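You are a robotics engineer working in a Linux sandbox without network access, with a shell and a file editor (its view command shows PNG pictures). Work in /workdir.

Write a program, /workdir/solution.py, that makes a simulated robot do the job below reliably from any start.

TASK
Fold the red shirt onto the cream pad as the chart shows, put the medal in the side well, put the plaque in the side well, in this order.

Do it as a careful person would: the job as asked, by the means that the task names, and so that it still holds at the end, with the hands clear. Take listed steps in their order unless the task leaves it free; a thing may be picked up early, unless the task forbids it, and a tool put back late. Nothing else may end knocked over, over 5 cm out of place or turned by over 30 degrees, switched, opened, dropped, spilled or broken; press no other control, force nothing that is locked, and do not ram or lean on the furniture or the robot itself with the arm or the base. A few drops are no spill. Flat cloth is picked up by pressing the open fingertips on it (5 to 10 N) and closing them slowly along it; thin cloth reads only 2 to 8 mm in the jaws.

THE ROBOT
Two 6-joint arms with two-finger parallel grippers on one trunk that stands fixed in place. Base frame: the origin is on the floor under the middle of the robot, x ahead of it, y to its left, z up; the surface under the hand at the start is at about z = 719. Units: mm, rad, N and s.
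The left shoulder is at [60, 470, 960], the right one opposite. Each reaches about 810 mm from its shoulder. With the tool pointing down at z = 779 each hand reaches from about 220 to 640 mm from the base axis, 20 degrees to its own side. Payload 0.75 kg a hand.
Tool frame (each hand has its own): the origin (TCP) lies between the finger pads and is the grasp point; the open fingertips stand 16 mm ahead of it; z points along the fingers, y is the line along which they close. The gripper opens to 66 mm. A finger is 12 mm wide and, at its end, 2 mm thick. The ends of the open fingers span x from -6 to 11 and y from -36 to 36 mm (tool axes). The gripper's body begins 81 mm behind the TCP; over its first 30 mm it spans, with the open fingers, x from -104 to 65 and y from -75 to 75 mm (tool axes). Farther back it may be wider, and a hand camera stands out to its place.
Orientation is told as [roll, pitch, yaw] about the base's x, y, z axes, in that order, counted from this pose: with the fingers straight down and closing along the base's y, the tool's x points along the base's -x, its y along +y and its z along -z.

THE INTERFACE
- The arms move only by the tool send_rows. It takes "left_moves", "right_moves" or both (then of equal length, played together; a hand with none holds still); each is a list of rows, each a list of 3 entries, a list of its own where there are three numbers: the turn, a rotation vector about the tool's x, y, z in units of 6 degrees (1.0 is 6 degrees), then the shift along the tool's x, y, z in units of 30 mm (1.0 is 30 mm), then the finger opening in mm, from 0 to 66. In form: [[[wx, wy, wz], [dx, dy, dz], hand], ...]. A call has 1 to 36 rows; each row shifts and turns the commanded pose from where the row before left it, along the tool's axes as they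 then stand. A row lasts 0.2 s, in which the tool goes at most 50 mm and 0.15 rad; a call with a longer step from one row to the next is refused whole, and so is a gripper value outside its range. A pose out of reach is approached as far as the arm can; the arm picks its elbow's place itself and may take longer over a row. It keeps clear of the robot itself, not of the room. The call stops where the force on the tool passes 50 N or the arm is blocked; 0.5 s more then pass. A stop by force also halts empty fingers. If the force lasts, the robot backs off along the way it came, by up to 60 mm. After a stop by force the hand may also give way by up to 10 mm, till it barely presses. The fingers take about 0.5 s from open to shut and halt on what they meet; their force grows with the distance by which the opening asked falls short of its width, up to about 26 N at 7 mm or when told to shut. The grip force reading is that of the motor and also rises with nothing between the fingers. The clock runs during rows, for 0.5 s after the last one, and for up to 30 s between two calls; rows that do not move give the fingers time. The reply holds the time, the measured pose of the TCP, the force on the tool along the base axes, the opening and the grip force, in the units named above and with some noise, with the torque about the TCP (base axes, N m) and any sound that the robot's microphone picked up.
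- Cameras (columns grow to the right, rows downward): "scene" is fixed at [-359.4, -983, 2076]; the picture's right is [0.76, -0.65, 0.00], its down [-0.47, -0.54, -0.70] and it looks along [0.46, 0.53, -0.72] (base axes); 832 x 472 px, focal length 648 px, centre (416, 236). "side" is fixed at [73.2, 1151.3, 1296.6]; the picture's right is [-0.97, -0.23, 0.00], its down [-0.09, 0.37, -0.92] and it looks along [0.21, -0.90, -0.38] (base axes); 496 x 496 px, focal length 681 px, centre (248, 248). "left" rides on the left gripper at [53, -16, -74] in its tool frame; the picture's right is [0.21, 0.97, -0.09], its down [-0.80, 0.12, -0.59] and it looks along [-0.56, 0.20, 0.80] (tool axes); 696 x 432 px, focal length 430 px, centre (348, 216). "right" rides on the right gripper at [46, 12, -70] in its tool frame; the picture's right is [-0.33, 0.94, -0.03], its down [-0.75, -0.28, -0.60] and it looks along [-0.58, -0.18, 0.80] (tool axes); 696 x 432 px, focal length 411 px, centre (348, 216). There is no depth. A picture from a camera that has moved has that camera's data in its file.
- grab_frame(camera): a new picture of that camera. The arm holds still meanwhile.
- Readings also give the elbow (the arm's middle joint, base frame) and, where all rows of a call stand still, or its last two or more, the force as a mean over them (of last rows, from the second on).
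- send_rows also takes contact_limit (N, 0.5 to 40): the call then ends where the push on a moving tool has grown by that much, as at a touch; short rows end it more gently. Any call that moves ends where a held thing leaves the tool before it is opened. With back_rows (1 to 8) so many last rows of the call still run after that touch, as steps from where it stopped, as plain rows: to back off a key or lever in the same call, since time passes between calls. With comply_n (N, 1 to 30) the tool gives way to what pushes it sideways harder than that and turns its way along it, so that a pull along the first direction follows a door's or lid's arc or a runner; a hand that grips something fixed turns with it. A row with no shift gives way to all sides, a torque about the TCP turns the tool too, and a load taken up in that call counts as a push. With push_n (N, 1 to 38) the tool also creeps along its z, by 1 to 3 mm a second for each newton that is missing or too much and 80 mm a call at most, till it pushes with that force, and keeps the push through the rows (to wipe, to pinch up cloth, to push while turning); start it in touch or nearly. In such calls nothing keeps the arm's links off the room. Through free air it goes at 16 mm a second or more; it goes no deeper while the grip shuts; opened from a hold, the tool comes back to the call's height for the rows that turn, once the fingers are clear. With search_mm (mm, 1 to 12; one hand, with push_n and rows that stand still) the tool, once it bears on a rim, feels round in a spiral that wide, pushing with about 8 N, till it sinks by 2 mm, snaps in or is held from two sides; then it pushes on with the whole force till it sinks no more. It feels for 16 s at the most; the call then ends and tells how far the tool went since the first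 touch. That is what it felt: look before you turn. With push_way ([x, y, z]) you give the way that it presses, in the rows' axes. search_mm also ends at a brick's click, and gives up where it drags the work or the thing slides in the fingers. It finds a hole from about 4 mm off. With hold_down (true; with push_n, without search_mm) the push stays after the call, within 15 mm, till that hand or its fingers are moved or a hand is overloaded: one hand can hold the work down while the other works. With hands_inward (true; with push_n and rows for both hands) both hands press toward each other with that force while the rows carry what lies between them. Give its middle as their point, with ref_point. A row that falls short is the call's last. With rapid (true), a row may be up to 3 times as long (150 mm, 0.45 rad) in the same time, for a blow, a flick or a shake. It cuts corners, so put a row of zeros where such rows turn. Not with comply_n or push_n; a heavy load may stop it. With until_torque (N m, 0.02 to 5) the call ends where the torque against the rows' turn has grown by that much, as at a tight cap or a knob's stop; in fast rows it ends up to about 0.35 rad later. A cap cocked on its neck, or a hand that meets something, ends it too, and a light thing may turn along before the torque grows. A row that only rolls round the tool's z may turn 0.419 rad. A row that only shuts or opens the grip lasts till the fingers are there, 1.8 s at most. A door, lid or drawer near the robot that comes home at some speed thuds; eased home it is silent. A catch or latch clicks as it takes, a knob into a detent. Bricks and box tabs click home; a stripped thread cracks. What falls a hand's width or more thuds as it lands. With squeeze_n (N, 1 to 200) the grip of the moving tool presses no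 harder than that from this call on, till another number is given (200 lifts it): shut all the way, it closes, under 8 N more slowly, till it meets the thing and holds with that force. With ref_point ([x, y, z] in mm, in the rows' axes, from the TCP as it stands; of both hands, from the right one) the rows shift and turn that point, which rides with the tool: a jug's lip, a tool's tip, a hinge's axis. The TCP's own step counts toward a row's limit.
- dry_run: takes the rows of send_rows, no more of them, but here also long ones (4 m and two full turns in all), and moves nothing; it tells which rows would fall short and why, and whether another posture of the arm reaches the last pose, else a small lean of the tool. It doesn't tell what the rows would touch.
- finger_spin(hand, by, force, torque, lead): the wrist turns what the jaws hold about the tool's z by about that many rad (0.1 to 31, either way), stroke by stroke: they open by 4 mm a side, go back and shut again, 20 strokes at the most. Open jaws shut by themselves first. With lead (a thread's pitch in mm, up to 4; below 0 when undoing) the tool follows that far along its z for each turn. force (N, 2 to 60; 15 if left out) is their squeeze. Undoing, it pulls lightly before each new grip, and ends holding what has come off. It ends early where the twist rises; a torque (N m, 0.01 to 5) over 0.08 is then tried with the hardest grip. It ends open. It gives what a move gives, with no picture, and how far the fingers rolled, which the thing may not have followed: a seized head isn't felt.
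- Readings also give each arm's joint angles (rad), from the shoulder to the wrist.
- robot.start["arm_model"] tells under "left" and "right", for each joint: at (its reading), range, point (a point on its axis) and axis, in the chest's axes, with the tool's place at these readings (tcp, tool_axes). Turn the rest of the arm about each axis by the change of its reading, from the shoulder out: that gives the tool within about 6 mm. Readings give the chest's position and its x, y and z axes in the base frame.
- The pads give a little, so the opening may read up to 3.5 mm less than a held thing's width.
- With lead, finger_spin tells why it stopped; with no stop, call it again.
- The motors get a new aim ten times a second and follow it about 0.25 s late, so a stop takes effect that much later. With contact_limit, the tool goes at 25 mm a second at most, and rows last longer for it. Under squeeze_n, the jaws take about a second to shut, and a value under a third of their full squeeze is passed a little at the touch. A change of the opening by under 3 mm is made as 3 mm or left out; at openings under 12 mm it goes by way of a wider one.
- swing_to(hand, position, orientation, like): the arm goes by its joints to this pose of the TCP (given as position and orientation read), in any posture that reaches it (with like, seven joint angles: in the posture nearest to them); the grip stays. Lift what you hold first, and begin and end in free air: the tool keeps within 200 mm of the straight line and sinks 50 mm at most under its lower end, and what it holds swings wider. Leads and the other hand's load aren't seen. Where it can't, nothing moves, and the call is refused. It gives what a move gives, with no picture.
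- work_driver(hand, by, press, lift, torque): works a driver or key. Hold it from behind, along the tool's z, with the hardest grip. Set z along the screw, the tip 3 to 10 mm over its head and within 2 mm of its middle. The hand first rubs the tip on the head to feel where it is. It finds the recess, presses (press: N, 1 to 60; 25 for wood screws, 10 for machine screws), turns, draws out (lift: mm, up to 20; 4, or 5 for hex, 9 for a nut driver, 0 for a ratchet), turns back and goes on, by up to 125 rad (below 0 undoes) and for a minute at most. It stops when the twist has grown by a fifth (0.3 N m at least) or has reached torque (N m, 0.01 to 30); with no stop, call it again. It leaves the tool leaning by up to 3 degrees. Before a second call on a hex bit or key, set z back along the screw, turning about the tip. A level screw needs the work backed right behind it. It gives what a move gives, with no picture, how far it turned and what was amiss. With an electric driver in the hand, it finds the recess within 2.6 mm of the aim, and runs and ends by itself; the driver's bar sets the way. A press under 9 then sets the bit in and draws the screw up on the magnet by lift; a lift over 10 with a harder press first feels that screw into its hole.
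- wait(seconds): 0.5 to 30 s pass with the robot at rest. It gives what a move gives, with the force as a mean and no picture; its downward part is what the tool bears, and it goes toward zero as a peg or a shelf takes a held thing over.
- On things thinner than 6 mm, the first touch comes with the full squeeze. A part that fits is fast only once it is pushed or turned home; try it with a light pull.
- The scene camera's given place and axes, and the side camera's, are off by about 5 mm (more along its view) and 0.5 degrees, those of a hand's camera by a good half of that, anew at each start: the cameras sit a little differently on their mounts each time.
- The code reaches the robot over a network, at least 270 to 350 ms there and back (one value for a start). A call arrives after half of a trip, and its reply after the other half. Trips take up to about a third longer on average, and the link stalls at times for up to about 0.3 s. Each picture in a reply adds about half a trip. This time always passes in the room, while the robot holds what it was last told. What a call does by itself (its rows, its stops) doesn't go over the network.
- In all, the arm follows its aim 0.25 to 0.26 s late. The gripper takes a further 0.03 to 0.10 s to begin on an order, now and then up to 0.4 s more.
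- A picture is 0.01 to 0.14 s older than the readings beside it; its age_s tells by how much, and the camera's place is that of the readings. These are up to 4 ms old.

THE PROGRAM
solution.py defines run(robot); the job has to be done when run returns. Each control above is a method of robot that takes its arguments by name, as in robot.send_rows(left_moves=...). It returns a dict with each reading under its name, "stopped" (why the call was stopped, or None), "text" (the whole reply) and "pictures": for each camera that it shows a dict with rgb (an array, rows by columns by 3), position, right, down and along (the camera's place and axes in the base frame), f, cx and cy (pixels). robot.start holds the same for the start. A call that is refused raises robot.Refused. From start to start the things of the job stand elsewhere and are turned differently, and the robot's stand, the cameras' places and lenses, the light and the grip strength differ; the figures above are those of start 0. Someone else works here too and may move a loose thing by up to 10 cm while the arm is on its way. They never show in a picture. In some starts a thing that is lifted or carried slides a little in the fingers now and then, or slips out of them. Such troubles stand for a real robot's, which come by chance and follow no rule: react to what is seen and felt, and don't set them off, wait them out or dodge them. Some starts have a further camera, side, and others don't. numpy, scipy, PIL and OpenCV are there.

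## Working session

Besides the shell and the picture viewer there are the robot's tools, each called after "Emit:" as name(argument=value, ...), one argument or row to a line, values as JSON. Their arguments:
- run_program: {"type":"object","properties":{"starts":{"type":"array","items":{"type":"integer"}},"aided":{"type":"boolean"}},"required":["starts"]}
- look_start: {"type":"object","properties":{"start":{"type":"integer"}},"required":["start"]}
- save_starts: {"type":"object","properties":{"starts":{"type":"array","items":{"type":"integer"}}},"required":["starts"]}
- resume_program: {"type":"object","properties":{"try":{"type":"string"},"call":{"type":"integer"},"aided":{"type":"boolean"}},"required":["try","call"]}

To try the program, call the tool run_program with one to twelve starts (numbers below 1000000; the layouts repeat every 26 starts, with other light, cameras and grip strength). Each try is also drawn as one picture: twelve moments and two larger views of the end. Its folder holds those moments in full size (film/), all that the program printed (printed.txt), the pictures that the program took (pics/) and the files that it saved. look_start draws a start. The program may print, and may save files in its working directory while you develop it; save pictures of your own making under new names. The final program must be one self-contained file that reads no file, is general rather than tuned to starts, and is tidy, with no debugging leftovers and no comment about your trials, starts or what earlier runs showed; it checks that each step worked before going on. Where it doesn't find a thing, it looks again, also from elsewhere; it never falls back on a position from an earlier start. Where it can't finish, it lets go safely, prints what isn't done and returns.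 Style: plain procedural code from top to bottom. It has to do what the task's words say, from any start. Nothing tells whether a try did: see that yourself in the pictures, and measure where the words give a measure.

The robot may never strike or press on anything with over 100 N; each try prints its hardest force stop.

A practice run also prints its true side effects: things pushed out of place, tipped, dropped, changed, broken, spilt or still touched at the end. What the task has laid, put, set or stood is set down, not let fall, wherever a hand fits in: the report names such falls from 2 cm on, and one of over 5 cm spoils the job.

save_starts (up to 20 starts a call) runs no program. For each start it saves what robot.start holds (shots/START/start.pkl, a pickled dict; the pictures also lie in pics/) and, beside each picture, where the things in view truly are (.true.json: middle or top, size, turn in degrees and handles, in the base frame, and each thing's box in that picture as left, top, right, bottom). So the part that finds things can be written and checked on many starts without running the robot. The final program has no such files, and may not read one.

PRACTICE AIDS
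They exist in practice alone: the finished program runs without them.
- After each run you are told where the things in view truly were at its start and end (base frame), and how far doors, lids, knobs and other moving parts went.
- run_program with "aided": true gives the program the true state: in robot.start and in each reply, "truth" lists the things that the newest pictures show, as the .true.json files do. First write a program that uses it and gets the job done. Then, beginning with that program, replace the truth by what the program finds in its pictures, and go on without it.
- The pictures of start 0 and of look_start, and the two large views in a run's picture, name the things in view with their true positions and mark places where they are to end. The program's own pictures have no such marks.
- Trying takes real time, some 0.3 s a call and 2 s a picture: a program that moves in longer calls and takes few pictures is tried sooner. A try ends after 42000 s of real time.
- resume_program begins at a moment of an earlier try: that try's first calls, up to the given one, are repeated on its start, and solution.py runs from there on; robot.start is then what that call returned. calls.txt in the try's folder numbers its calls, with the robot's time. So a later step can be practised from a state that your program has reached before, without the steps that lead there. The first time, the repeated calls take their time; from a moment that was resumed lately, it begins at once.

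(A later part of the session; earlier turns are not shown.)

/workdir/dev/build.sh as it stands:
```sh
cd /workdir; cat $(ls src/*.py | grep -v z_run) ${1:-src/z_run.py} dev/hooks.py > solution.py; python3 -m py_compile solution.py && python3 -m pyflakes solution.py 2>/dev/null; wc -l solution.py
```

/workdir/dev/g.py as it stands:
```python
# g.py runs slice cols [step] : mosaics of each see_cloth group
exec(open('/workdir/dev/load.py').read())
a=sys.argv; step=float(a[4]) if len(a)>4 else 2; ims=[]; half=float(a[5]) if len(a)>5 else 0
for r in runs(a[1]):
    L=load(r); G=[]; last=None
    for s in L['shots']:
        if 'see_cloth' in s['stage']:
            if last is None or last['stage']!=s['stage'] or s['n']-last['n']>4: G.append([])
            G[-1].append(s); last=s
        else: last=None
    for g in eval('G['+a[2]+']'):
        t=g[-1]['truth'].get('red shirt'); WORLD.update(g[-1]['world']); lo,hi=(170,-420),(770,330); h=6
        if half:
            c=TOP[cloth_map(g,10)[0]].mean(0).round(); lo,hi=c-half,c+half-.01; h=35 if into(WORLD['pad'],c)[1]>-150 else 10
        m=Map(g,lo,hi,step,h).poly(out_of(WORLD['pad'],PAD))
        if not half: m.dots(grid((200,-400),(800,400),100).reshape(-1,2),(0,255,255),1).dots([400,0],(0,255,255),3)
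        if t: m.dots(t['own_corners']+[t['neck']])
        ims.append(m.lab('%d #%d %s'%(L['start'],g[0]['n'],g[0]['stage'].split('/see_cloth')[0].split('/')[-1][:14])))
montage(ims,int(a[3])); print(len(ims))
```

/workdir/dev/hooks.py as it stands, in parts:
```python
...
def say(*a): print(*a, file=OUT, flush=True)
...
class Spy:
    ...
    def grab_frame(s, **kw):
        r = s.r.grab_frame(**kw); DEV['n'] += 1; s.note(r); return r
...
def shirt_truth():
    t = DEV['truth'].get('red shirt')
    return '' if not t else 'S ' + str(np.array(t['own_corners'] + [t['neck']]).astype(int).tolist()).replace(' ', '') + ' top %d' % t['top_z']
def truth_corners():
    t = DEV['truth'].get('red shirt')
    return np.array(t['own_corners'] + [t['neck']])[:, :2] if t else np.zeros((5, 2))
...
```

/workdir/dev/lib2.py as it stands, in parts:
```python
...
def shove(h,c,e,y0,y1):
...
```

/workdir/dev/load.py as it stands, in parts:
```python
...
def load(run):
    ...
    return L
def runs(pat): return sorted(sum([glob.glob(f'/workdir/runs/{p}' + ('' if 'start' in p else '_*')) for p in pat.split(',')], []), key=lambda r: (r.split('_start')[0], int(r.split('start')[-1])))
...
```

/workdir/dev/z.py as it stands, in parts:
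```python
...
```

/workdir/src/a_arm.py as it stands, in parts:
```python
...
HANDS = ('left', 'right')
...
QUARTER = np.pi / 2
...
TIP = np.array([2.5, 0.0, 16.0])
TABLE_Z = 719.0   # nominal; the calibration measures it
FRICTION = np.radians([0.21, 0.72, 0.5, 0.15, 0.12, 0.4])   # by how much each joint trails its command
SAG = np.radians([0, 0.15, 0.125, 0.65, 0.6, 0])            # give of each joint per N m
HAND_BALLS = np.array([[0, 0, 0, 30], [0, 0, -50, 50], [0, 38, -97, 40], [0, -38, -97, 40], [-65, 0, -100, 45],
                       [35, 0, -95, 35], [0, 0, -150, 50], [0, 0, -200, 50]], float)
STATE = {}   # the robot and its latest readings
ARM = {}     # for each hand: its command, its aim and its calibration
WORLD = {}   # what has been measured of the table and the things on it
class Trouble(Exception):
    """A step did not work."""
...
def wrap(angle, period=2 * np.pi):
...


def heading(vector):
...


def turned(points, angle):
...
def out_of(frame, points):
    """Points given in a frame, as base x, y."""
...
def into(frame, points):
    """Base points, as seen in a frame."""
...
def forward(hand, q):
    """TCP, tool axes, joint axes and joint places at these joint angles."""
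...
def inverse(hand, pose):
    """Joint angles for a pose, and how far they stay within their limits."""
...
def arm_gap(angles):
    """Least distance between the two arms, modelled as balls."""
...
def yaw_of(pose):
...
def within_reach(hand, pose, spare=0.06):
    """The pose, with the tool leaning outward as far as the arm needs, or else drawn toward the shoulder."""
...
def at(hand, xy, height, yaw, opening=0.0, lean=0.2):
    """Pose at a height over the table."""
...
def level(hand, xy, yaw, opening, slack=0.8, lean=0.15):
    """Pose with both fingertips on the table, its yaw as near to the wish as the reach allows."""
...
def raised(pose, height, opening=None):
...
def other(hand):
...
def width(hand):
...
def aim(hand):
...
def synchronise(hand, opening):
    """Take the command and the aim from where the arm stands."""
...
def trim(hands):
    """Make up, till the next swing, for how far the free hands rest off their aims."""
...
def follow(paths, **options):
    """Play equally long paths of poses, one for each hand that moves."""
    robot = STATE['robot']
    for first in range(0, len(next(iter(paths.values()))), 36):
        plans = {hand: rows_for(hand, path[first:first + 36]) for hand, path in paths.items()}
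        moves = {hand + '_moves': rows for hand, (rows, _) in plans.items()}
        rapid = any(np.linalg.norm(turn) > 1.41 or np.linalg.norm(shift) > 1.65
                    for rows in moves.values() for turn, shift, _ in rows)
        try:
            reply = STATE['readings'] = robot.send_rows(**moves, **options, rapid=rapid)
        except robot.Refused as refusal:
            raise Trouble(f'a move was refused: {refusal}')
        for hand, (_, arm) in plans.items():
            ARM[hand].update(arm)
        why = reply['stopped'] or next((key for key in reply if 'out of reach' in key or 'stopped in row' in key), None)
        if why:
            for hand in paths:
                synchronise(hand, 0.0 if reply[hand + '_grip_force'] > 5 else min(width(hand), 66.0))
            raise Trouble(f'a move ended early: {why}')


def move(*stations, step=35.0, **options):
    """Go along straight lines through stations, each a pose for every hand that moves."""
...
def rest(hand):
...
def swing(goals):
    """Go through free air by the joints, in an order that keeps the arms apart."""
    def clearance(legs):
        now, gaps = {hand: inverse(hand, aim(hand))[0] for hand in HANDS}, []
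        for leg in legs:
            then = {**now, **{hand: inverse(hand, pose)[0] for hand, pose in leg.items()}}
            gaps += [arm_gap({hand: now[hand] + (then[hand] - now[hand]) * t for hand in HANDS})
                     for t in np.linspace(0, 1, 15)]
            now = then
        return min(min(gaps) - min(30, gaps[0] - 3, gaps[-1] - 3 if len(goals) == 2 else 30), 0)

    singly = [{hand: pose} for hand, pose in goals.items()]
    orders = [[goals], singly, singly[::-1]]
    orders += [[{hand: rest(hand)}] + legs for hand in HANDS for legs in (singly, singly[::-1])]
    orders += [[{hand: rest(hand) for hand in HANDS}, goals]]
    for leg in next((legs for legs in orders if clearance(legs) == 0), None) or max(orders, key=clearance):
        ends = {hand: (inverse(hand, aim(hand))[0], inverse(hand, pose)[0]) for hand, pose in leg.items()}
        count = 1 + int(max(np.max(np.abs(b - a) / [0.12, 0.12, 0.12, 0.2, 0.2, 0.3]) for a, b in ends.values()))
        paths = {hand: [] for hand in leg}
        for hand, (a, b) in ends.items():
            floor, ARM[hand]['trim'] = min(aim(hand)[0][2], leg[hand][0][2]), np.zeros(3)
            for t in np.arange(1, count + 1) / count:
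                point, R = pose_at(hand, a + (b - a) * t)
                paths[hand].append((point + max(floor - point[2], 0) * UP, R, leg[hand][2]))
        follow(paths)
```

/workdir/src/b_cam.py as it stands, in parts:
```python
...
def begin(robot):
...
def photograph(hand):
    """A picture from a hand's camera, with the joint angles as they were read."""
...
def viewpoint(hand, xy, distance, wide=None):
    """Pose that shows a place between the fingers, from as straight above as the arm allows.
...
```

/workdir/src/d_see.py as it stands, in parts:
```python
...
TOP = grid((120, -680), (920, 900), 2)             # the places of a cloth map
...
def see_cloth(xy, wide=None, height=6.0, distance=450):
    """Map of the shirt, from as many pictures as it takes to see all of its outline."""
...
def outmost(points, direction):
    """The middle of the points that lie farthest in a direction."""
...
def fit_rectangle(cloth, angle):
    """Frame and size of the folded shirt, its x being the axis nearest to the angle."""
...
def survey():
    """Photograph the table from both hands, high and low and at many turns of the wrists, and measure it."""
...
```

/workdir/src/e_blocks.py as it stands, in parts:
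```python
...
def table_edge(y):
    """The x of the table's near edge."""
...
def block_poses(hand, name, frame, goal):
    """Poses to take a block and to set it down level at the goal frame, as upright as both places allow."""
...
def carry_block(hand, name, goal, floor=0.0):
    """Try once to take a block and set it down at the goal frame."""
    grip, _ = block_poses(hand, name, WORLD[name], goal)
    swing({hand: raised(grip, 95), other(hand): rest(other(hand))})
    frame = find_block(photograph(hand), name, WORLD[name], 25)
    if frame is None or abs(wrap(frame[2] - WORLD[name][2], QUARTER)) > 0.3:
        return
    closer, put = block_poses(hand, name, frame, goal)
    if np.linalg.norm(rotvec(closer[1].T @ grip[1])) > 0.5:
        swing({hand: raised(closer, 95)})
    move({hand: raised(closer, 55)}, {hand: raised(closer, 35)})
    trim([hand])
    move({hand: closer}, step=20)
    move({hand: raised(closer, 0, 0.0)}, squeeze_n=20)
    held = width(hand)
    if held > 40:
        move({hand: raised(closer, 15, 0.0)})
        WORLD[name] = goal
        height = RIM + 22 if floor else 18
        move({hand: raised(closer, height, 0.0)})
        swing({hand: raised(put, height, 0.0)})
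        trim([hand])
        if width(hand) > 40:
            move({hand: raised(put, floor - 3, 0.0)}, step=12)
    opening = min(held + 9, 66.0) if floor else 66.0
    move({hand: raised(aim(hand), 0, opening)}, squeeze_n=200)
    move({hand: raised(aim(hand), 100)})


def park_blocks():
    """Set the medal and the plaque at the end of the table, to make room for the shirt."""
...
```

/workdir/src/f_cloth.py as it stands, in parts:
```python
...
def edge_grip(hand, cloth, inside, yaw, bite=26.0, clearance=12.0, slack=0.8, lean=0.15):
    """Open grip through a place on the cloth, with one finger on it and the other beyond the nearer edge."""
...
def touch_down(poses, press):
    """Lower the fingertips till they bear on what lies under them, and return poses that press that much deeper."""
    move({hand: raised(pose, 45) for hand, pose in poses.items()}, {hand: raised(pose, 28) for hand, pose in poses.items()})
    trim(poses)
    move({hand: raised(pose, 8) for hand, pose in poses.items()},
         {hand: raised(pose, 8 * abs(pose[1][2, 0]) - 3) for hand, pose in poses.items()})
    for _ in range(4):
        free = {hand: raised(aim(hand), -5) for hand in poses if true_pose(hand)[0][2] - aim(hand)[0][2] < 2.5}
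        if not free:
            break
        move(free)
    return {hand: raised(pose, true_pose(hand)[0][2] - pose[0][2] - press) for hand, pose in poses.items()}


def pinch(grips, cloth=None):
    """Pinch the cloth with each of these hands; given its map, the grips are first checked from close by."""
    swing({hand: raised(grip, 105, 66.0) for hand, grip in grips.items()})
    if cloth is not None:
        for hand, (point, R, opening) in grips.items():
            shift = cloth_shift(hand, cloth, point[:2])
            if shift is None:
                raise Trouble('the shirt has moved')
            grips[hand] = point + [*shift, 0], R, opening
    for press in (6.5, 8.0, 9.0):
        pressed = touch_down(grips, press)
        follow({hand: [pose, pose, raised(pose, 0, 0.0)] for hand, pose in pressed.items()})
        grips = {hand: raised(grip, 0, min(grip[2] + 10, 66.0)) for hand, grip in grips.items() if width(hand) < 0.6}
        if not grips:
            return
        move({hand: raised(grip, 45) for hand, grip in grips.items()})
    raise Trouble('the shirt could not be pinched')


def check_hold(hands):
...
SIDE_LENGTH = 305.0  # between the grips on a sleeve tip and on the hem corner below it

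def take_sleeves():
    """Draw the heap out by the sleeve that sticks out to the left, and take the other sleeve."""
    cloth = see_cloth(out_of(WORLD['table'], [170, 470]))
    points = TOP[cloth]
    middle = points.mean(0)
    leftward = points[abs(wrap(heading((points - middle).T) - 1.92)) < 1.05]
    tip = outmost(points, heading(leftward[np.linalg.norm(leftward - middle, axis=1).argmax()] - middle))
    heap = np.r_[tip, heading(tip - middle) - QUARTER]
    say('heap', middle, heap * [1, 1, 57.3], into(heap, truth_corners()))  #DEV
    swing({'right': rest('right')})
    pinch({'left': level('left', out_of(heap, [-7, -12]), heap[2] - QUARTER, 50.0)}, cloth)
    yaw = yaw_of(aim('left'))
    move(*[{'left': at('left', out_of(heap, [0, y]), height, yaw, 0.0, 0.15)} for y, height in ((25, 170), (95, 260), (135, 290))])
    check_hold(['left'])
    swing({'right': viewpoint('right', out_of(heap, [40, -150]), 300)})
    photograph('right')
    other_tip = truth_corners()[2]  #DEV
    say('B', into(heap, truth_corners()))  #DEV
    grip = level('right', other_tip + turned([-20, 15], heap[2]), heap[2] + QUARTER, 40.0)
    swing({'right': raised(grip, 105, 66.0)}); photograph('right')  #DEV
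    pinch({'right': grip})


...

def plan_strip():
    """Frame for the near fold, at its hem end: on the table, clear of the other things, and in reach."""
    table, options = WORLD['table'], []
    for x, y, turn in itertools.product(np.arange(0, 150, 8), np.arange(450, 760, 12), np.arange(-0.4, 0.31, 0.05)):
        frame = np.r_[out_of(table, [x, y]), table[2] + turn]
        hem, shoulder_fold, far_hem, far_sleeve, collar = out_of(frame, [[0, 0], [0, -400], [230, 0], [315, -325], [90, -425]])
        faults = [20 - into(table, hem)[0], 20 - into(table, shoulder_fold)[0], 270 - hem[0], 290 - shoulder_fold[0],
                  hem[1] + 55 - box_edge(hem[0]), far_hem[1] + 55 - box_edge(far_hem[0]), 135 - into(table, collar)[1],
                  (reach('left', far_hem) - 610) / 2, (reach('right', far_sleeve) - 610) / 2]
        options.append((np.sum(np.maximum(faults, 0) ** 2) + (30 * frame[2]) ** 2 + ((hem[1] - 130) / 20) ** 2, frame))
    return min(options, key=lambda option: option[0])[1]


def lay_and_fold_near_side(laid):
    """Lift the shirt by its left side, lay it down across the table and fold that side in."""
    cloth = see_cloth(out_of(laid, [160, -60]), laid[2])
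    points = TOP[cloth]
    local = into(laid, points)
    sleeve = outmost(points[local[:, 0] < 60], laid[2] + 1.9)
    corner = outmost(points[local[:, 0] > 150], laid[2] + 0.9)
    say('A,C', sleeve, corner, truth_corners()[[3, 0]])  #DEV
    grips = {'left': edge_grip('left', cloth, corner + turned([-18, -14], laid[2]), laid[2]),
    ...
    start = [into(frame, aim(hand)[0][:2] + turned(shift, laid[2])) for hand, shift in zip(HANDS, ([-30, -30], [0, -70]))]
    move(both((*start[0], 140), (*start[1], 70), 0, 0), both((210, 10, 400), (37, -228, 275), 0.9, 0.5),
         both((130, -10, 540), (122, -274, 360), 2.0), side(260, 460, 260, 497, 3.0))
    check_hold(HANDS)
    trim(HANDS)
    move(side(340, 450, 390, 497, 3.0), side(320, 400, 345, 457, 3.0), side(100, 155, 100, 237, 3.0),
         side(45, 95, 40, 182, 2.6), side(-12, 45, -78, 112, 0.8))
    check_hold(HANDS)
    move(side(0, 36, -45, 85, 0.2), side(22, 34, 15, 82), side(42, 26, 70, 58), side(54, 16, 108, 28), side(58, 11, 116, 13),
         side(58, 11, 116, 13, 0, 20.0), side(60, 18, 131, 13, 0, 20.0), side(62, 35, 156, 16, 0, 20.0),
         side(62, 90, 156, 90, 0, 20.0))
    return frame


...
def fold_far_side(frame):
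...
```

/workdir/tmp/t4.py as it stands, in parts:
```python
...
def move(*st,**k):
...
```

View /workdir/tmp/m.png

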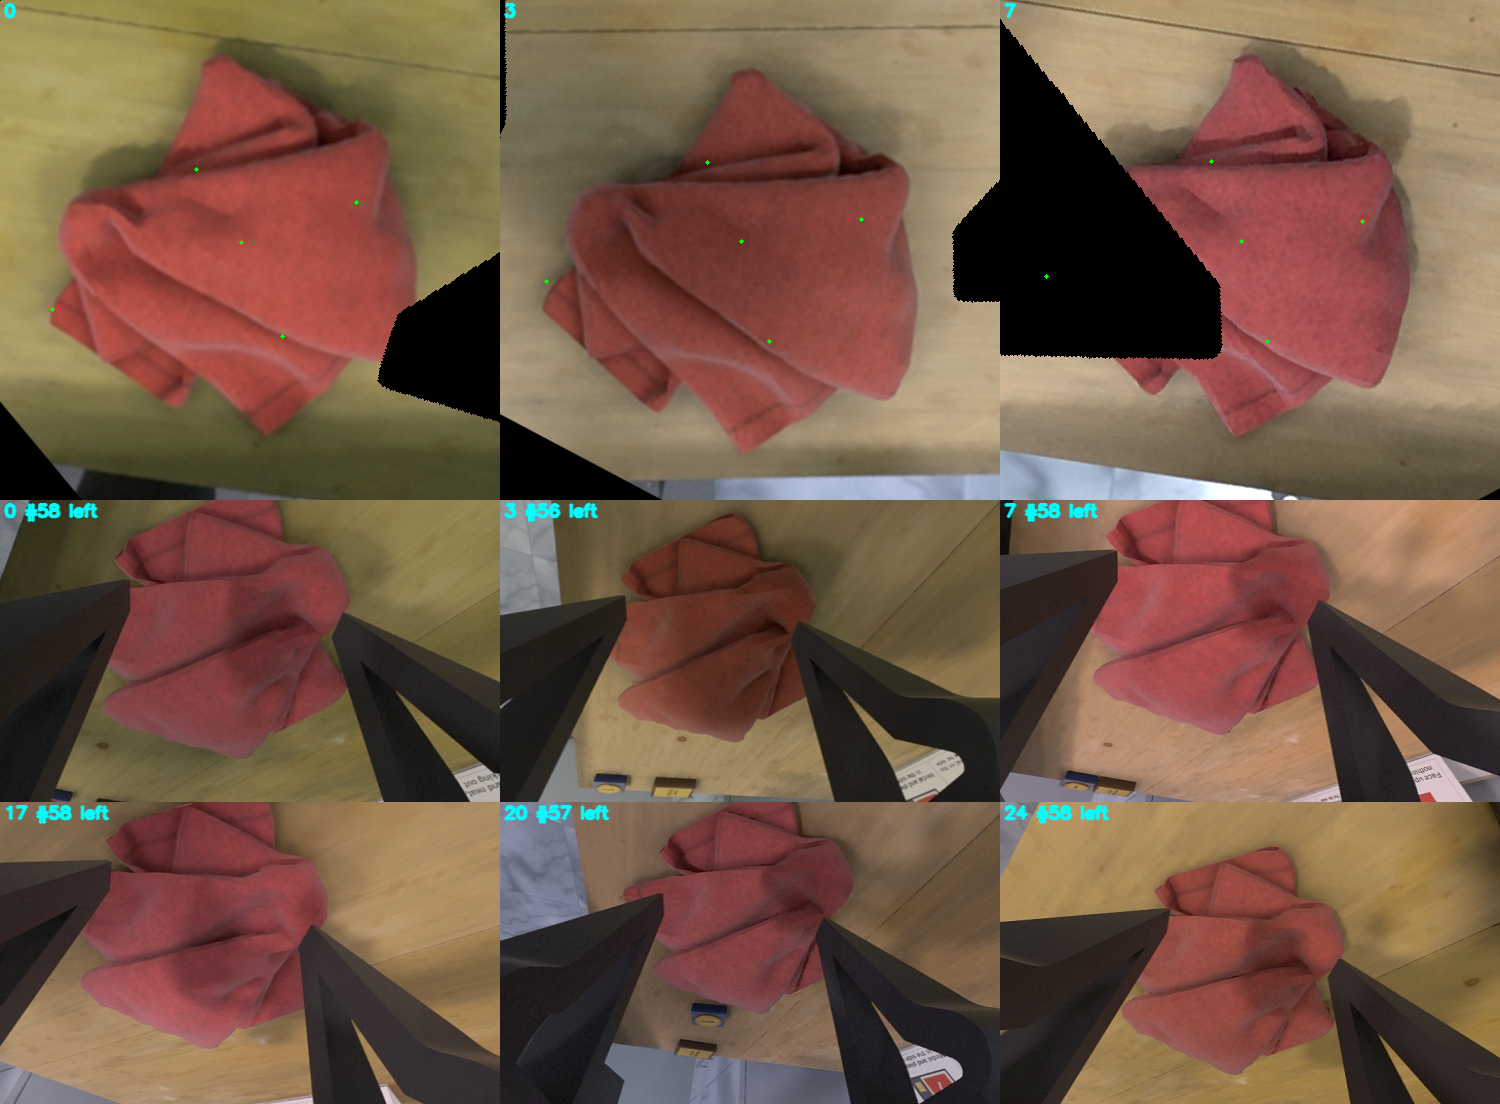

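```bash
cd /workdir && cp src/f_cloth.py tmp/f_cloth_v1.py && python3 - <<'E'
s=open('src/b_cam.py').read()
s+='''

def hover(hand, pose, height):
    """The pose, open and drawn up so that the camera shows where its fingertips were."""
    ray = pose[1] @ ARM[hand]['mount'][1] @ [0, -0.3, 1]
    return within_reach(hand, (pose[0] + height * np.r_[ray[:2] / min(ray[2], -0.7), 1], pose[1], 66.0))
'''
open('src/b_cam.py','w').write(s)
s=open('src/e_blocks.py').read()
s=s.replace("swing({hand: raised(grip, 95), other","swing({hand: hover(hand, grip, 110), other")
open('src/e_blocks.py','w').write(s)
s=open('src/f_cloth.py').read()
s=s.replace("swing({hand: raised(grip, 105, 66.0) for hand, grip in grips.items()})","swing({hand: hover(hand, grip, 115) for hand, grip in grips.items()})")
s=s.replace("move({hand: raised(pose, 45) for hand, pose in poses.items()}, {hand: raised(pose, 28)","move({hand: raised(pose, 75) for hand, pose in poses.items()}, {hand: raised(pose, 28)")
i=s.index('def take_sleeves'); j=s.index('def plan_strip')
s=s[:i]+'''def shove(hand, start, end, yaw, turn, height):
    """Press the open fingertips on a wad of cloth and slide it along."""
    pose = at(hand, start, height, yaw, 66.0, 0.0)
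    swing({hand: raised(pose, 100), other(hand): rest(other(hand))})
    height = touch_down({hand: pose}, 4.0)[hand][0][2] - WORLD['z']
    move(*[{hand: at(hand, start + (end - start) * t, height, yaw + turn * t, 66.0, 0.0)} for t in np.linspace(0, 1, 5)], step=25)
    move({hand: raised(aim(hand), 100)})


def sleeve_of_heap(cloth):
    """Frame at the tip of the sleeve that sticks out of the heap to the left, its y pointing away from the heap."""
    points = TOP[cloth]
    middle = points.mean(0)
    leftward = points[abs(wrap(heading((points - middle).T) - 1.92)) < 1.05]
    tip = outmost(points, heading(leftward[np.linalg.norm(leftward - middle, axis=1).argmax()] - middle))
    return np.r_[tip, heading(tip - middle) - QUARTER], middle


def take_side():
    """Draw the heap out by a sleeve, and take the hem corner that comes after it."""
    cloth = see_cloth(out_of(WORLD['table'], [170, 470]))
    heap, middle = sleeve_of_heap(cloth)
    say('heap', middle, heap * [1, 1, 57.3], into(heap, truth_corners()).round().tolist())  #DEV
    wanted = np.array([max(table_edge(-30) + 90, 340), -30])
    if np.linalg.norm(wanted - heap[:2]) > 40:
        turn = 0.2 - heap[2]
        end = wanted - turned(heap[:2] - middle, turn)
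        shove('left' if middle[1] > -40 else 'right', middle, end, heap[2], turn, 14.0)
        cloth = see_cloth(wanted - [0, 60])
        heap, middle = sleeve_of_heap(cloth)
        say('heap', middle, heap * [1, 1, 57.3], into(heap, truth_corners()).round().tolist())  #DEV
    cuff = np.r_[heap[:2], heap[2] + 0.53]
    near = into(cuff, TOP[cloth])
    inside = out_of(cuff, [-14, near[np.linalg.norm(near, axis=1) < 35, 1].max() - 8])
    swing({'left': rest('left')})
    pinch({'right': edge_grip('right', cloth, inside, cuff[2] + QUARTER, 22.0, 10.0, 0.2, 0.0)}, cloth)
    yaw = heap[2] + QUARTER + wrap(yaw_of(aim('right')) - heap[2] - QUARTER)
    move(*[{'right': at('right', out_of(heap, [0, y]), height, yaw, 0.0, 0.15)} for y, height in ((25, 170), (95, 260), (145, 290))])
    check_hold(['right'])
    STATE['robot'].grab_frame(camera='scene'); say('drawn', into(heap, truth_corners()).round().tolist())  #DEV
    move(*[{'right': at('right', out_of(heap, xy), height, yaw - turn, 0.0, 0.3)} for xy, height, turn in (((80, 110), 265, 0.3), ((150, 10), 245, 0.8))])
    swing({'left': viewpoint('left', out_of(heap, [-60, 10]), 300)})
    photograph('left')
    corner = truth_corners()[0]  #DEV
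    say('C', into(heap, truth_corners()).round().tolist())  #DEV
    grip = level('left', corner + turned([8, 14], heap[2]), heap[2] + QUARTER, 40.0, 0.8, 0.0)
    swing({'left': hover('left', grip, 115)}); photograph('left')  #DEV
    pinch({'left': grip})
    return {'left': wrap(yaw_of(aim('left')) - heap[2] - QUARTER) - QUARTER, 'right': yaw - heap[2] - 2.39}


'''+s[j:]
i=s.index('def lay_and_fold_near_side'); j=s.index("    move(side(0, 36")
s=s[:i]+'''def lay_and_fold_near_side(yaws):
    """Lift the shirt by one side, lay it down across the table and fold that side in."""
    frame = plan_strip()
    say('strip', frame, into(WORLD['table'], frame), yaws)  #DEV

    def both(left, right, turn=0.0, opening=0.0):
        return {hand: at(hand, out_of(frame, place[:2]), place[2], frame[2] + yaws[hand] + turn, opening, 0.3)
                for hand, place in zip(HANDS, (left, right))}

    def side(left_x, left_height, right_x, right_height, twist=0.0, opening=0.0):
        return both((left_x, -16, left_height), (right_x, -16 - SIDE_LENGTH, right_height), 0, opening)

    left, right = into(frame, [aim(hand)[0] for hand in HANDS])
    move(both((*left, 110), (*right, 270), QUARTER), both((90, -50, 380), (280, -270, 380), 0.75), side(200, 510, 200, 450))
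    check_hold(HANDS)
    STATE['robot'].grab_frame(camera='scene'); say(shirt_truth())  #DEV
    move(side(260, 460, 260, 497))
    trim(HANDS)
    move(side(340, 450, 390, 497), side(320, 400, 345, 457), side(45, 95, 40, 182), side(-12, 45, -78, 112))
    check_hold(HANDS)
'''+s[j:]
open('src/f_cloth.py','w').write(s)
E
cat > tmp/main.py <<'E'


def run(robot):
    begin(robot); survey(); park_blocks()
    strip = fold_far_side(lay_and_fold_near_side(take_side()))
    say(fit_rectangle(see_cloth(strip[:2], strip[2]), strip[2]))
E
sh dev/build.sh tmp/main.py
```

```text
1071 solution.py
```

Emit:
run_program(
  starts=[0,3,7,17,20,24],
  aided=true,
)

```text
start 0: the program ran to its end; ended at 132 s after 77 calls; force stops 0; side effects: shirt is still touched; picture: runs/041_start0/film.png
truly, at the start (base frame, mm): red shirt middle [338.0, -97.0, 741.0], its own corners (two of the hem, then the upper outer ends) [[286.0, -117.0, 722.0], [342.0, -92.0, 721.0], [366.0, -161.0, 720.0], [302.0, 21.0, 721.0]], the middle of its top edge [386.0, -65.0, 721.0], 22% lying open; medal middle [260.0, -348.0, 728.0], turned -116.0 degrees; side well top [426.0, 289.0, 725.0], turned -94.0 degrees; plaque middle [420.0, -305.0, 728.0], turned 114.0 degrees; shadow box middle [434.0, 399.0, 735.0], turned -94.0 degrees; folding chart middle [847.0, -248.0, 852.0], turned -98.0 degrees
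truly, at the end (base frame, mm): red shirt middle [359.0, -319.0, 785.0], its own corners (two of the hem, then the upper outer ends) [[443.0, -340.0, 721.0], [370.0, -275.0, 721.0], [292.0, -172.0, 724.0], [318.0, -422.0, 999.0]], the middle of its top edge [318.0, -388.0, 753.0], 29% lying open; medal middle [267.0, -481.0, 728.0], turned 172.0 degrees; side well top [426.0, 289.0, 725.0], turned -94.0 degrees; plaque middle [366.0, -495.0, 728.0], turned 82.0 degrees; spray bottle trigger middle [496.0, -743.0, 1084.0], turned to -0.0 degrees (shut 0.0, open 20.0); spray bottle middle [517.0, -772.0, 994.0], turned -54.0 degrees
truly, parts that move: spray bottle trigger turns from 0 (shut) to 20 (open) degrees: -0 at the start, -0 to -0 on the way, -0 at the end; white frame strut turns from 0 (shut) to 38 (open) degrees: 38.4 at the start, 38.4 to 38.4 on the way, 38.4 at the end
crashed

start 3: the program ran to its end; ended at 127 s after 72 calls; force stops 0; side effects: shirt is still touched; picture: runs/041_start3/film.png
truly, at the start (base frame, mm): red shirt middle [361.0, -196.0, 749.0], its own corners (two of the hem, then the upper outer ends) [[306.0, -208.0, 730.0], [366.0, -191.0, 729.0], [379.0, -263.0, 729.0], [342.0, -74.0, 729.0]], the middle of its top edge [413.0, -171.0, 729.0], 22% lying open; medal middle [348.0, -421.0, 736.0], turned -106.0 degrees; side well top [385.0, 168.0, 733.0], turned -92.0 degrees; plaque middle [464.0, -389.0, 736.0], turned -51.0 degrees; shadow box middle [389.0, 278.0, 743.0], turned -92.0 degrees; pad middle [391.0, 321.0, 741.0]
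truly, at the end (base frame, mm): red shirt middle [376.0, -306.0, 794.0], its own corners (two of the hem, then the upper outer ends) [[464.0, -300.0, 729.0], [398.0, -281.0, 729.0], [285.0, -195.0, 738.0], [328.0, -418.0, 997.0]], the middle of its top edge [338.0, -390.0, 757.0], 29% lying open; medal middle [289.0, -560.0, 736.0], turned -89.0 degrees; side well top [385.0, 168.0, 733.0], turned -92.0 degrees; plaque middle [397.0, -560.0, 736.0], turned -88.0 degrees; shadow box middle [389.0, 278.0, 743.0], turned -92.0 degrees; pad middle [391.0, 321.0, 741.0]
truly, parts that move: white frame strut turns from 0 (shut) to 38 (open) degrees: 38.4 at the start, 38.4 to 38.4 on the way, 38.4 at the end; spray bottle trigger turns from 0 (shut) to 20 (open) degrees: -0 at the start, -0 to -0 on the way, -0 at the end
crashed

start 7: the program ran to its end; ended at 46 s after 24 calls; force stops 0; side effects: none; picture: runs/041_start7/film.png
truly, at the start (base frame, mm): red shirt middle [350.0, 160.0, 738.0], its own corners (two of the hem, then the upper outer ends) [[295.0, 149.0, 719.0], [355.0, 165.0, 717.0], [367.0, 92.0, 717.0], [334.0, 282.0, 717.0]], the middle of its top edge [403.0, 183.0, 718.0], 22% lying open; medal middle [244.0, -200.0, 726.0], turned -119.0 degrees; side well top [393.0, 459.0, 722.0], turned -99.0 degrees; plaque middle [400.0, -154.0, 725.0], turned 161.0 degrees; shadow box middle [411.0, 568.0, 732.0], turned -99.0 degrees; pad middle [418.0, 611.0, 730.0]
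truly, at the end (base frame, mm): red shirt middle [350.0, 160.0, 738.0], its own corners (two of the hem, then the upper outer ends) [[295.0, 149.0, 719.0], [355.0, 165.0, 717.0], [367.0, 92.0, 717.0], [334.0, 282.0, 717.0]], the middle of its top edge [403.0, 183.0, 718.0], 22% lying open; medal middle [244.0, -200.0, 726.0], turned -119.0 degrees; side well top [393.0, 459.0, 722.0], turned -99.0 degrees; plaque middle [400.0, -154.0, 725.0], turned 161.0 degrees; shadow box middle [411.0, 568.0, 732.0], turned -99.0 degrees; pad middle [418.0, 611.0, 730.0]
truly, parts that move: white frame strut turns from 0 (shut) to 38 (open) degrees: 38.4 at the start, 38.4 to 38.4 on the way, 38.4 at the end
crashed

start 17: the program ran to its end; ended at 131 s after 74 calls; force stops 0; side effects: shirt is still touched; picture: runs/041_start17/film.png
truly, at the start (base frame, mm): red shirt middle [491.0, 34.0, 747.0], its own corners (two of the hem, then the upper outer ends) [[458.0, -11.0, 728.0], [492.0, 41.0, 727.0], [550.0, -4.0, 726.0], [397.0, 113.0, 727.0]], the middle of its top edge [514.0, 87.0, 727.0], 22% lying open; medal middle [444.0, -271.0, 736.0], turned -47.0 degrees; side well top [402.0, 383.0, 731.0], turned -73.0 degrees; plaque middle [649.0, -212.0, 734.0], turned 84.0 degrees
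truly, at the end (base frame, mm): red shirt middle [316.0, -432.0, 723.0], its own corners (two of the hem, then the upper outer ends) [[360.0, -402.0, 653.0], [343.0, -410.0, 489.0], [319.0, -425.0, 527.0], [326.0, -422.0, 998.0]], the middle of its top edge [259.0, -469.0, 761.0], 13% lying open; medal middle [461.0, -379.0, 736.0], turned -78.0 degrees; plaque middle [566.0, -354.0, 734.0], turned -76.0 degrees
truly, parts that move: spray bottle trigger turns from 0 (shut) to 20 (open) degrees: -0 at the start, -0 to -0 on the way, -0 at the end
crashed

start 20: the program ran to its end; ended at 121 s after 65 calls; force stops 0; side effects: shirt is still touched; picture: runs/041_start20/film.png
truly, at the start (base frame, mm): red shirt middle [392.0, -164.0, 735.0], its own corners (two of the hem, then the upper outer ends) [[336.0, -162.0, 716.0], [398.0, -161.0, 715.0], [392.0, -234.0, 714.0], [406.0, -42.0, 715.0]], the middle of its top edge [449.0, -155.0, 715.0], 22% lying open; medal middle [351.0, -366.0, 722.0], turned -94.0 degrees; side well top [519.0, 235.0, 719.0], turned -101.0 degrees; plaque middle [482.0, -394.0, 721.0], turned 78.0 degrees
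truly, at the end (base frame, mm): red shirt middle [365.0, -336.0, 784.0], its own corners (two of the hem, then the upper outer ends) [[428.0, -305.0, 715.0], [379.0, -314.0, 715.0], [310.0, -177.0, 717.0], [314.0, -423.0, 998.0]], the middle of its top edge [311.0, -412.0, 755.0], 26% lying open; medal middle [259.0, -518.0, 722.0], turned -103.0 degrees; side well top [519.0, 235.0, 719.0], turned -101.0 degrees; plaque middle [359.0, -541.0, 721.0], turned 79.0 degrees; spray bottle trigger middle [499.0, -798.0, 1078.0], turned to -0.0 degrees (shut 0.0, open 20.0)
truly, parts that move: spray bottle trigger turns from 0 (shut) to 20 (open) degrees: -0 at the start, -0 to -0 on the way, -0 at the end
crashed

start 24: the program ran to its end; ended at 129 s after 74 calls; force stops 0; side effects: shirt is still touched; picture: runs/041_start24/film.png
truly, at the start (base frame, mm): red shirt middle [517.0, 45.0, 735.0], its own corners (two of the hem, then the upper outer ends) [[466.0, 22.0, 716.0], [521.0, 51.0, 715.0], [549.0, -17.0, 715.0], [473.0, 160.0, 715.0]], the middle of its top edge [563.0, 80.0, 715.0], 22% lying open; medal middle [389.0, -242.0, 722.0], turned -114.0 degrees; side well top [562.0, 307.0, 719.0], turned -93.0 degrees; plaque middle [538.0, -277.0, 722.0], turned -96.0 degrees
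truly, at the end (base frame, mm): red shirt middle [378.0, -331.0, 782.0], its own corners (two of the hem, then the upper outer ends) [[486.0, -370.0, 715.0], [396.0, -292.0, 715.0], [330.0, -190.0, 716.0], [326.0, -422.0, 1001.0]], the middle of its top edge [317.0, -397.0, 755.0], 27% lying open; medal middle [324.0, -435.0, 722.0], turned 173.0 degrees; side well top [562.0, 307.0, 719.0], turned -93.0 degrees; plaque middle [429.0, -449.0, 722.0], turned -95.0 degrees
crashed
```

```bash
cd /workdir; grep -E "take_side|^heap|^drawn|^C |^shift" runs/041_start17/out.txt | cut -c1-200; for s in 0 3 7 20 24; do echo == $s; grep -E "^(heap|drawn|C |shift)" runs/041_start$s/out.txt | cut -c1-170; tail -8 runs/041_start$s/out.txt | grep -E "File|Trouble:|Error" | cut -c1-200; done;  python3 dev/g.py 041_start0,041_start17,041_start24 : 6 1.2 150; cp tmp/m.png tmp/m2.png; python3 dev/z.py 041 'pics/*scene' : 5 300;  python3 -c "
import cv2,numpy as np
a=cv2.imread('/workdir/tmp/m2.png');b=cv2.imread('/workdir/tmp/m.png');cv2.imwrite('/workdir/tmp/m.png',np.vstack([a,cv2.resize(b,(a.shape[1],b.shape[0]))]))"
```

```text
#52 t93 r116 take_side/see_cloth/look/swing | l [486  48 347] e[-1 -4 -1] F[0 0 1] w66.1 | r [ 331 -420  276] e[1 0 0] F[2 1 1] w66.1 
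#53 shot 20 left take_side/see_cloth/look S [[458,-11,728],[492,41,727],[550,-4,726],[397,113,727],[514,87,727]] top 790
#54 t96 r119 take_side/see_cloth/look/swing | l [402  94 347] e[ 1 -1 -1] F[ 2 -2  1] w66.1 
#55 shot 21 left take_side/see_cloth/look S [[458,-11,728],[492,41,727],[550,-4,726],[397,113,727],[514,87,727]] top 790
heap [483.79  33.32] [386.   108.    52.64] [[-51.0, -129.0], [11.0, -125.0], [11.0, -198.0], [11.0, -6.0], [61.0, -114.0]]
#56 t99 r121 take_side/shove/swing | l [484  33 114] e[0 0 0] F[-6  5  0] w66.1 | r [ 331 -421  276] e[ 1 -1  0] F[3 0 1] w66.1 
#57 t100 r127 take_side/shove/touch_down/move | l [485  33  42] e[ 1 -1  0] F[ 0 -1  1] w66.1 
#58 t102 r150 take_side/shove/touch_down/move | l [485  32  18] e[ 1 -1  7] F[-1  3  7] w66.1 
#59 t104 r281 take_side/shove/move | l [ 451 -152   39] e[16 -1 25] F[ 1  3 12] w64.4 
#60 t106 r315 take_side/shove/move | l [ 434 -150  106] e[-2  0 -7] F[ 3 -4 -2] w66.1 
#61 t109 r320 take_side/see_cloth/look/swing | r [415 -94 353] e[0 0 1] F[-3 -3 -2] w66.1 | l [330 420 277] e[0 0 2] F[ 3 -1  2] w66.1 
#62 shot 22 right take_side/see_cloth/look S [[432,-182,727],[485,-144,727],[532,-200,726],[400,-50,727],[517,-103,728]] top 785
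heap [ 468.94 -149.55] [390.2  -53.8   39.44] [[-49.0, -126.0], [16.0, -130.0], [17.0, -203.0], [10.0, -3.0], [67.0, -119.0]]
#63 t110 r321 take_side/swing | l [330 420 277] e[0 0 2] F[1 0 1] w66.1 
#64 t114 r323 take_side/pinch/swing | r [424 -72 114] e[ 1  0 -1] F[2 2 1] w66.1 
#65 shot 23 right take_side/pinch/cloth_shift S [[432,-182,727],[485,-144,727],[532,-200,726],[400,-50,727],[517,-103,728]] top 785
shift right [0 2] likeness 0.97 seen 0.94
#66 t116 r325 take_side/pinch/touch_down/move | r [393 -52  28] e[-2  0  0] F[ 1 -1  0] w32.0 
#67 t117 r330 take_side/pinch/touch_down/move | r [395 -51   2] e[-1  2  5] F[-3 -4  7] w32.4 
#68 t119 r348 take_side/pinch | r [396 -49   3] e[1 3 7] F[-2 -2  9] w2.9 
#69 t122 r379 take_side/move | r [299  58 291] e[1 0 1] F[-2 -5 -3] w2.9 
drawn [[-50.0, 33.0], [11.0, -7.0], [59.0, -148.0], [6.0, 138.0], [72.0, 88.0]]
#71 t125 r401 take_side/move | r [503  48 246] e[ 4 -1  1] F[-4 -5 -2] w2.9 
#72 t128 r427 take_side/swing | r [ 331 -419  275] e[1 1 0] F[2 0 0] w2.7 
#73 t131 r444 take_side/swing | l [341 -95 196] e[-4 -3 -2] F[-4  4 -1] w66.1 
#74 shot 24 left take_side S [[356,-396,653],[336,-396,489],[316,-408,528],[326,-422,998],[265,-468,760]] top 1008
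C [[-244.0, -243.0], [-259.0, -230.0], [-282.0, -226.0], [-283.0, -244.0], [-360.0, -240.0]]
    strip = fold_far_side(lay_and_fold_near_side(take_side()))
  File "solution.py", line 941, in take_side
== 0
heap [335.38 -92.77] [296.5   21.25  18.83] [[-55.0, -127.0], [7.0, -122.0], [7.0, -195.0], [5.0, -2.0], [57.0, -111.0]]
heap [ 363.46 -136.42] [333.33 -19.33  14.43] [[-60.0, -123.0], [7.0, -123.0], [6.0, -197.0], [6.0, -2.0], [59.0, -111.0]]
shift right [-2  0] likeness 0.97 seen 0.88
drawn [[-70.0, 43.0], [8.0, 3.0], [52.0, -147.0], [6.0, 140.0], [74.0, 92.0]]
C [[26.0, -338.0], [-28.0, -257.0], [-78.0, -138.0], [-115.0, -386.0], [-107.0, -353.0]]
  File "solution.py", line 941, in take_side
  File "solution.py", line 183, in level
<run_path>.Trouble: a place to grip is out of reach
== 3
heap [ 348.43 -194.73] [324.67 -74.89  11.22] [[-44.0, -127.0], [18.0, -122.0], [17.0, -195.0], [17.0, -2.0], [68.0, -111.0]]
heap [ 371.58 -152.59] [348.   -31.    10.97] [[-50.0, -125.0], [17.0, -123.0], [13.0, -200.0], [15.0, -2.0], [68.0, -113.0]]
shift right [0 4] likeness 0.94 seen 0.89
drawn [[-63.0, 37.0], [8.0, 17.0], [53.0, -152.0], [12.0, 137.0], [103.0, 78.0]]
C [[63.0, -286.0], [1.0, -255.0], [-93.0, -149.0], [-93.0, -376.0], [-78.0, -351.0]]
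  File "solution.py", line 941, in take_side
  File "solution.py", line 183, in level
<run_path>.Trouble: a place to grip is out of reach
== 7
  File "solution.py", line 1057, in follow
  File "solution.py", line 262, in follow
<run_path>.Trouble: a move ended early: right hand out of reach, approached as far as the arm can
== 20
heap [ 391.4  -155.49] [399.64 -33.27  -3.86] [[-55.0, -133.0], [7.0, -128.0], [6.0, -201.0], [7.0, -8.0], [57.0, -118.0]]
shift right [0 0] likeness 0.95 seen 0.84
drawn [[-55.0, -27.0], [11.0, -9.0], [59.0, -160.0], [6.0, 138.0], [78.0, 85.0]]
C [[47.0, -269.0], [-2.0, -281.0], [-80.0, -149.0], [-59.0, -395.0], [-63.0, -384.0]]
  File "solution.py", line 941, in take_side
  File "solution.py", line 183, in level
<run_path>.Trouble: a place to grip is out of reach
== 24
heap [511.27  47.35] [461.6 160.   23.8] [[-52.0, -128.0], [10.0, -124.0], [9.0, -197.0], [10.0, -5.0], [61.0, -114.0]]
heap [ 463.49 -135.2 ] [389.25 -35.    36.54] [[-47.0, -127.0], [15.0, -132.0], [15.0, -205.0], [9.0, -4.0], [67.0, -121.0]]
shift right [0 2] likeness 0.96 seen 0.91
drawn [[-57.0, 11.0], [19.0, -9.0], [52.0, -158.0], [8.0, 137.0], [80.0, 80.0]]
C [[-122.0, -327.0], [-148.0, -211.0], [-140.0, -89.0], [-281.0, -273.0], [-274.0, -248.0]]
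  File "solution.py", line 941, in take_side
  File "solution.py", line 183, in level
<run_path>.Trouble: a place to grip is out of reach
6
5
```

View /workdir/tmp/m.png

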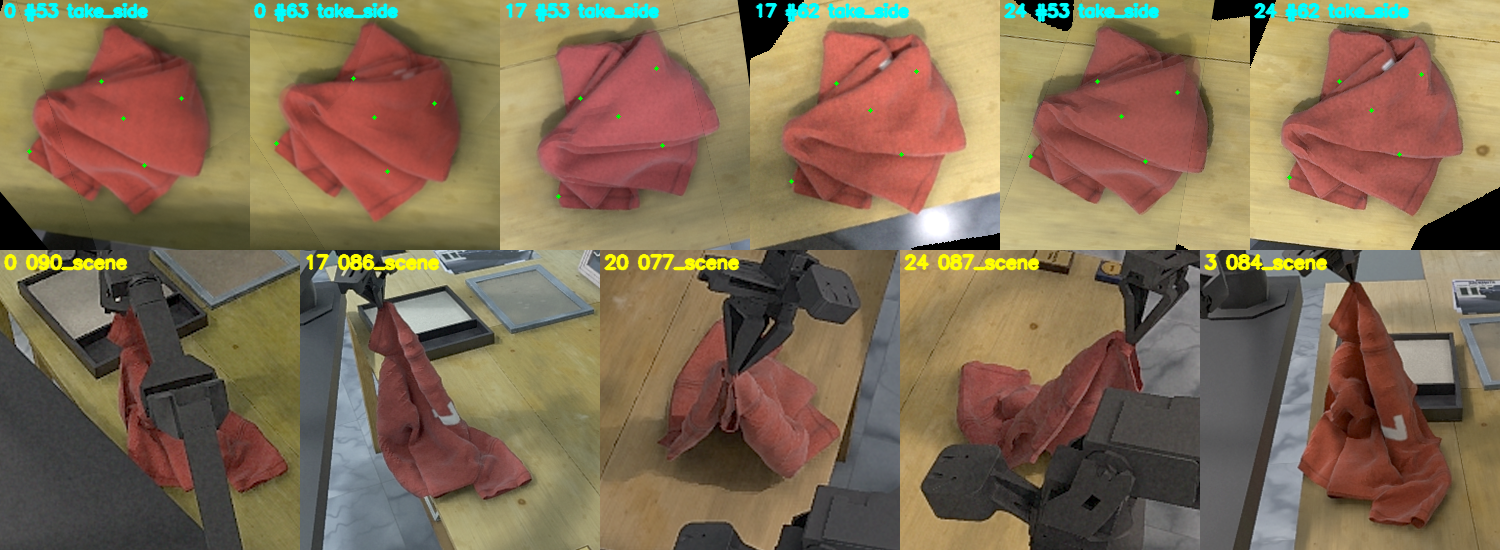

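```bash
cd /workdir && grep -E "^#2[2-4]" runs/041_start7/out.txt | cut -c1-420; cat > tmp/t4.py <<'E'
exec(open('/workdir/dev/load.py').read())
L=load(runs('041_start7')[0]); g=block_poses('right','medal',WORLD['medal'],np.r_[269,-314,WORLD['table'][2]+QUARTER])[0]; p=hover('right',g,110)
def balls(h,p):
    t,R=forward(h,inverse(h,p)[0])[:2]; return np.c_[t+HAND_BALLS[:,:3]@R.T,HAND_BALLS[:,3]].round().astype(int).tolist()
print(p[0],yaw_of(p),balls('right',p)); print(balls('right',g))
for heap in ([340,-30,.1],[390,-50,.6],[400,-30,0]):
    heap=np.array(heap,float)
    for xy,h in (((150,10),245),((150,-80),200),((110,-150),170),((170,-40),200)):
        r=at('right',out_of(heap,xy),h,heap[2]+2.1-.8,0,.3); g=level('left',out_of(heap,[-50,30]),heap[2]+QUARTER,40,.8,0)
        print(heap,xy,h,[int(arm_gap({'left':inverse('left',l)[0],'right':inverse('right',r)[0]})) for l in (g,hover('left',g,115),hover('left',g,180))])
E
python3 tmp/t4.py
```

```text
#22 t42 r59 park_blocks/seek_block/look/swing | r [ 300 -151  330] e[1 0 1] F[2 2 0] w65.9 | l [331 418 283] e[ 1 -2  0] F[ 2 -1  1] w65.9 
#23 shot 14 right park_blocks/seek_block/look S [[295,149,719],[355,165,717],[367,92,717],[334,282,717],[403,183,718]] top 781
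#24 t46 r63 park_blocks/carry_block/swing | r [ 210 -236  119] e[0 0 0] F[1 0 1] w65.9 | l [329 419 283] e[0 0 0] F[ 2 -1  0] w65.9 {'right hand out of reach, approached as far as the arm can': "row 7 (row 7: the arm would meet the robot's body; short by 6.0 mm and 0.07 rad)"}
[ 208.5 -238.3  833.7] 1.05 [[210, -236, 850, 30], [210, -236, 900, 50], [177, -217, 947, 40], [243, -255, 947, 40], [242, -180, 950, 45], [192, -267, 945, 35], [210, -236, 1000, 50], [210, -236, 1050, 50]]
[[244, -201, 740, 30], [244, -201, 790, 50], [211, -183, 837, 40], [277, -220, 837, 40], [276, -145, 840, 45], [226, -232, 835, 35], [244, -201, 890, 50], [244, -201, 940, 50]]
[340.  -30.    0.1] (150, 10) 245 [98, 24, 8]
[340.  -30.    0.1] (150, -80) 200 [110, 49, 17]
[340.  -30.    0.1] (110, -150) 170 [120, 58, 31]
[340.  -30.    0.1] (170, -40) 200 [106, 48, 18]
[390.  -50.    0.6] (150, 10) 245 [67, -2, -29]
[390.  -50.    0.6] (150, -80) 200 [90, 42, 14]
[390.  -50.    0.6] (110, -150) 170 [109, 59, 32]
[390.  -50.    0.6] (170, -40) 200 [73, 19, -7]
[400. -30.   0.] (150, 10) 245 [87, 23, 0]
[400. -30.   0.] (150, -80) 200 [111, 57, 30]
[400. -30.   0.] (110, -150) 170 [121, 66, 44]
[400. -30.   0.] (170, -40) 200 [102, 49, 24]
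```

```bash
cd /workdir && python3 - <<'E'
s=open('src/b_cam.py').read()
s=s.replace("""    return within_reach(hand, (pose[0] + height * np.r_[ray[:2] / min(ray[2], -0.7), 1], pose[1], 66.0))
""","""    point = pose[0] + height * np.r_[ray[:2] / min(ray[2], -0.7), 1]
    return within_reach(hand, (np.maximum(point, [NEAREST, -np.inf, 0]), pose[1], 66.0))
""")
open('src/b_cam.py','w').write(s)
s=open('src/a_arm.py').read()
s=s.replace("TABLE_Z = 719.0   # nominal; the calibration measures it\n","TABLE_Z = 719.0   # nominal; the calibration measures it\nNEAREST = 240.0   # the least x at which a hand clears the robot's body at every turn\n")
s=s.replace("""        why = reply['stopped'] or next((key for key in reply if 'out of reach' in key or 'stopped in row' in key), None)
        if why:
            for hand in paths:
                synchronise(hand, 0.0 if reply[hand + '_grip_force'] > 5 else min(width(hand), 66.0))
            raise Trouble(f'a move ended early: {why}')
""","""        for hand in paths:
            if reply['stopped'] or any(key.startswith(hand + ' hand out of reach') for key in reply):
                synchronise(hand, 0.0 if reply[hand + '_grip_force'] > 5 else min(width(hand), 66.0))
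        if reply['stopped']:
            raise Trouble(f'a move was stopped: {reply["stopped"]}')
""")
s=s.replace("""    orders += [[{hand: rest(hand)}] + legs for hand in HANDS for legs in (singly, singly[::-1])]
    orders += [[{hand: rest(hand) for hand in HANDS}, goals]]
""","""    empty = [hand for hand in HANDS if aim(hand)[2] > 0 or width(hand) < 0.4]
    orders += [[{hand: rest(hand)}] + legs for hand in empty for legs in (singly, singly[::-1])]
    orders += [[{hand: rest(hand) for hand in empty}, goals]] if empty else []
""")
open('src/a_arm.py','w').write(s)
s=open('src/f_cloth.py').read()
s=s.replace("(((80, 110), 265, 0.3), ((150, 10), 245, 0.8))","(((80, 100), 265, 0.3), ((150, -20), 225, 0.7), ((135, -110), 185, 1.0))").replace("(145, 290)","(135, 290)")
s=s.replace("swing({'left': viewpoint('left', out_of(heap, [-60, 10]), 300)})","swing({'left': hover('left', level('left', out_of(heap, [-55, 30]), heap[2] + QUARTER, 66.0, 0.8, 0.0), 160)})")
s=s.replace("    swing({'left': hover('left', grip, 115)}); photograph('left')  #DEV\n","")
s=s.replace("move(both((*left, 110), (*right, 270), QUARTER),","move(both((*left, 110), (*right, 220), 1.2),")
open('src/f_cloth.py','w').write(s)
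E
sh dev/build.sh tmp/main.py
```

```text
1073 solution.py
```

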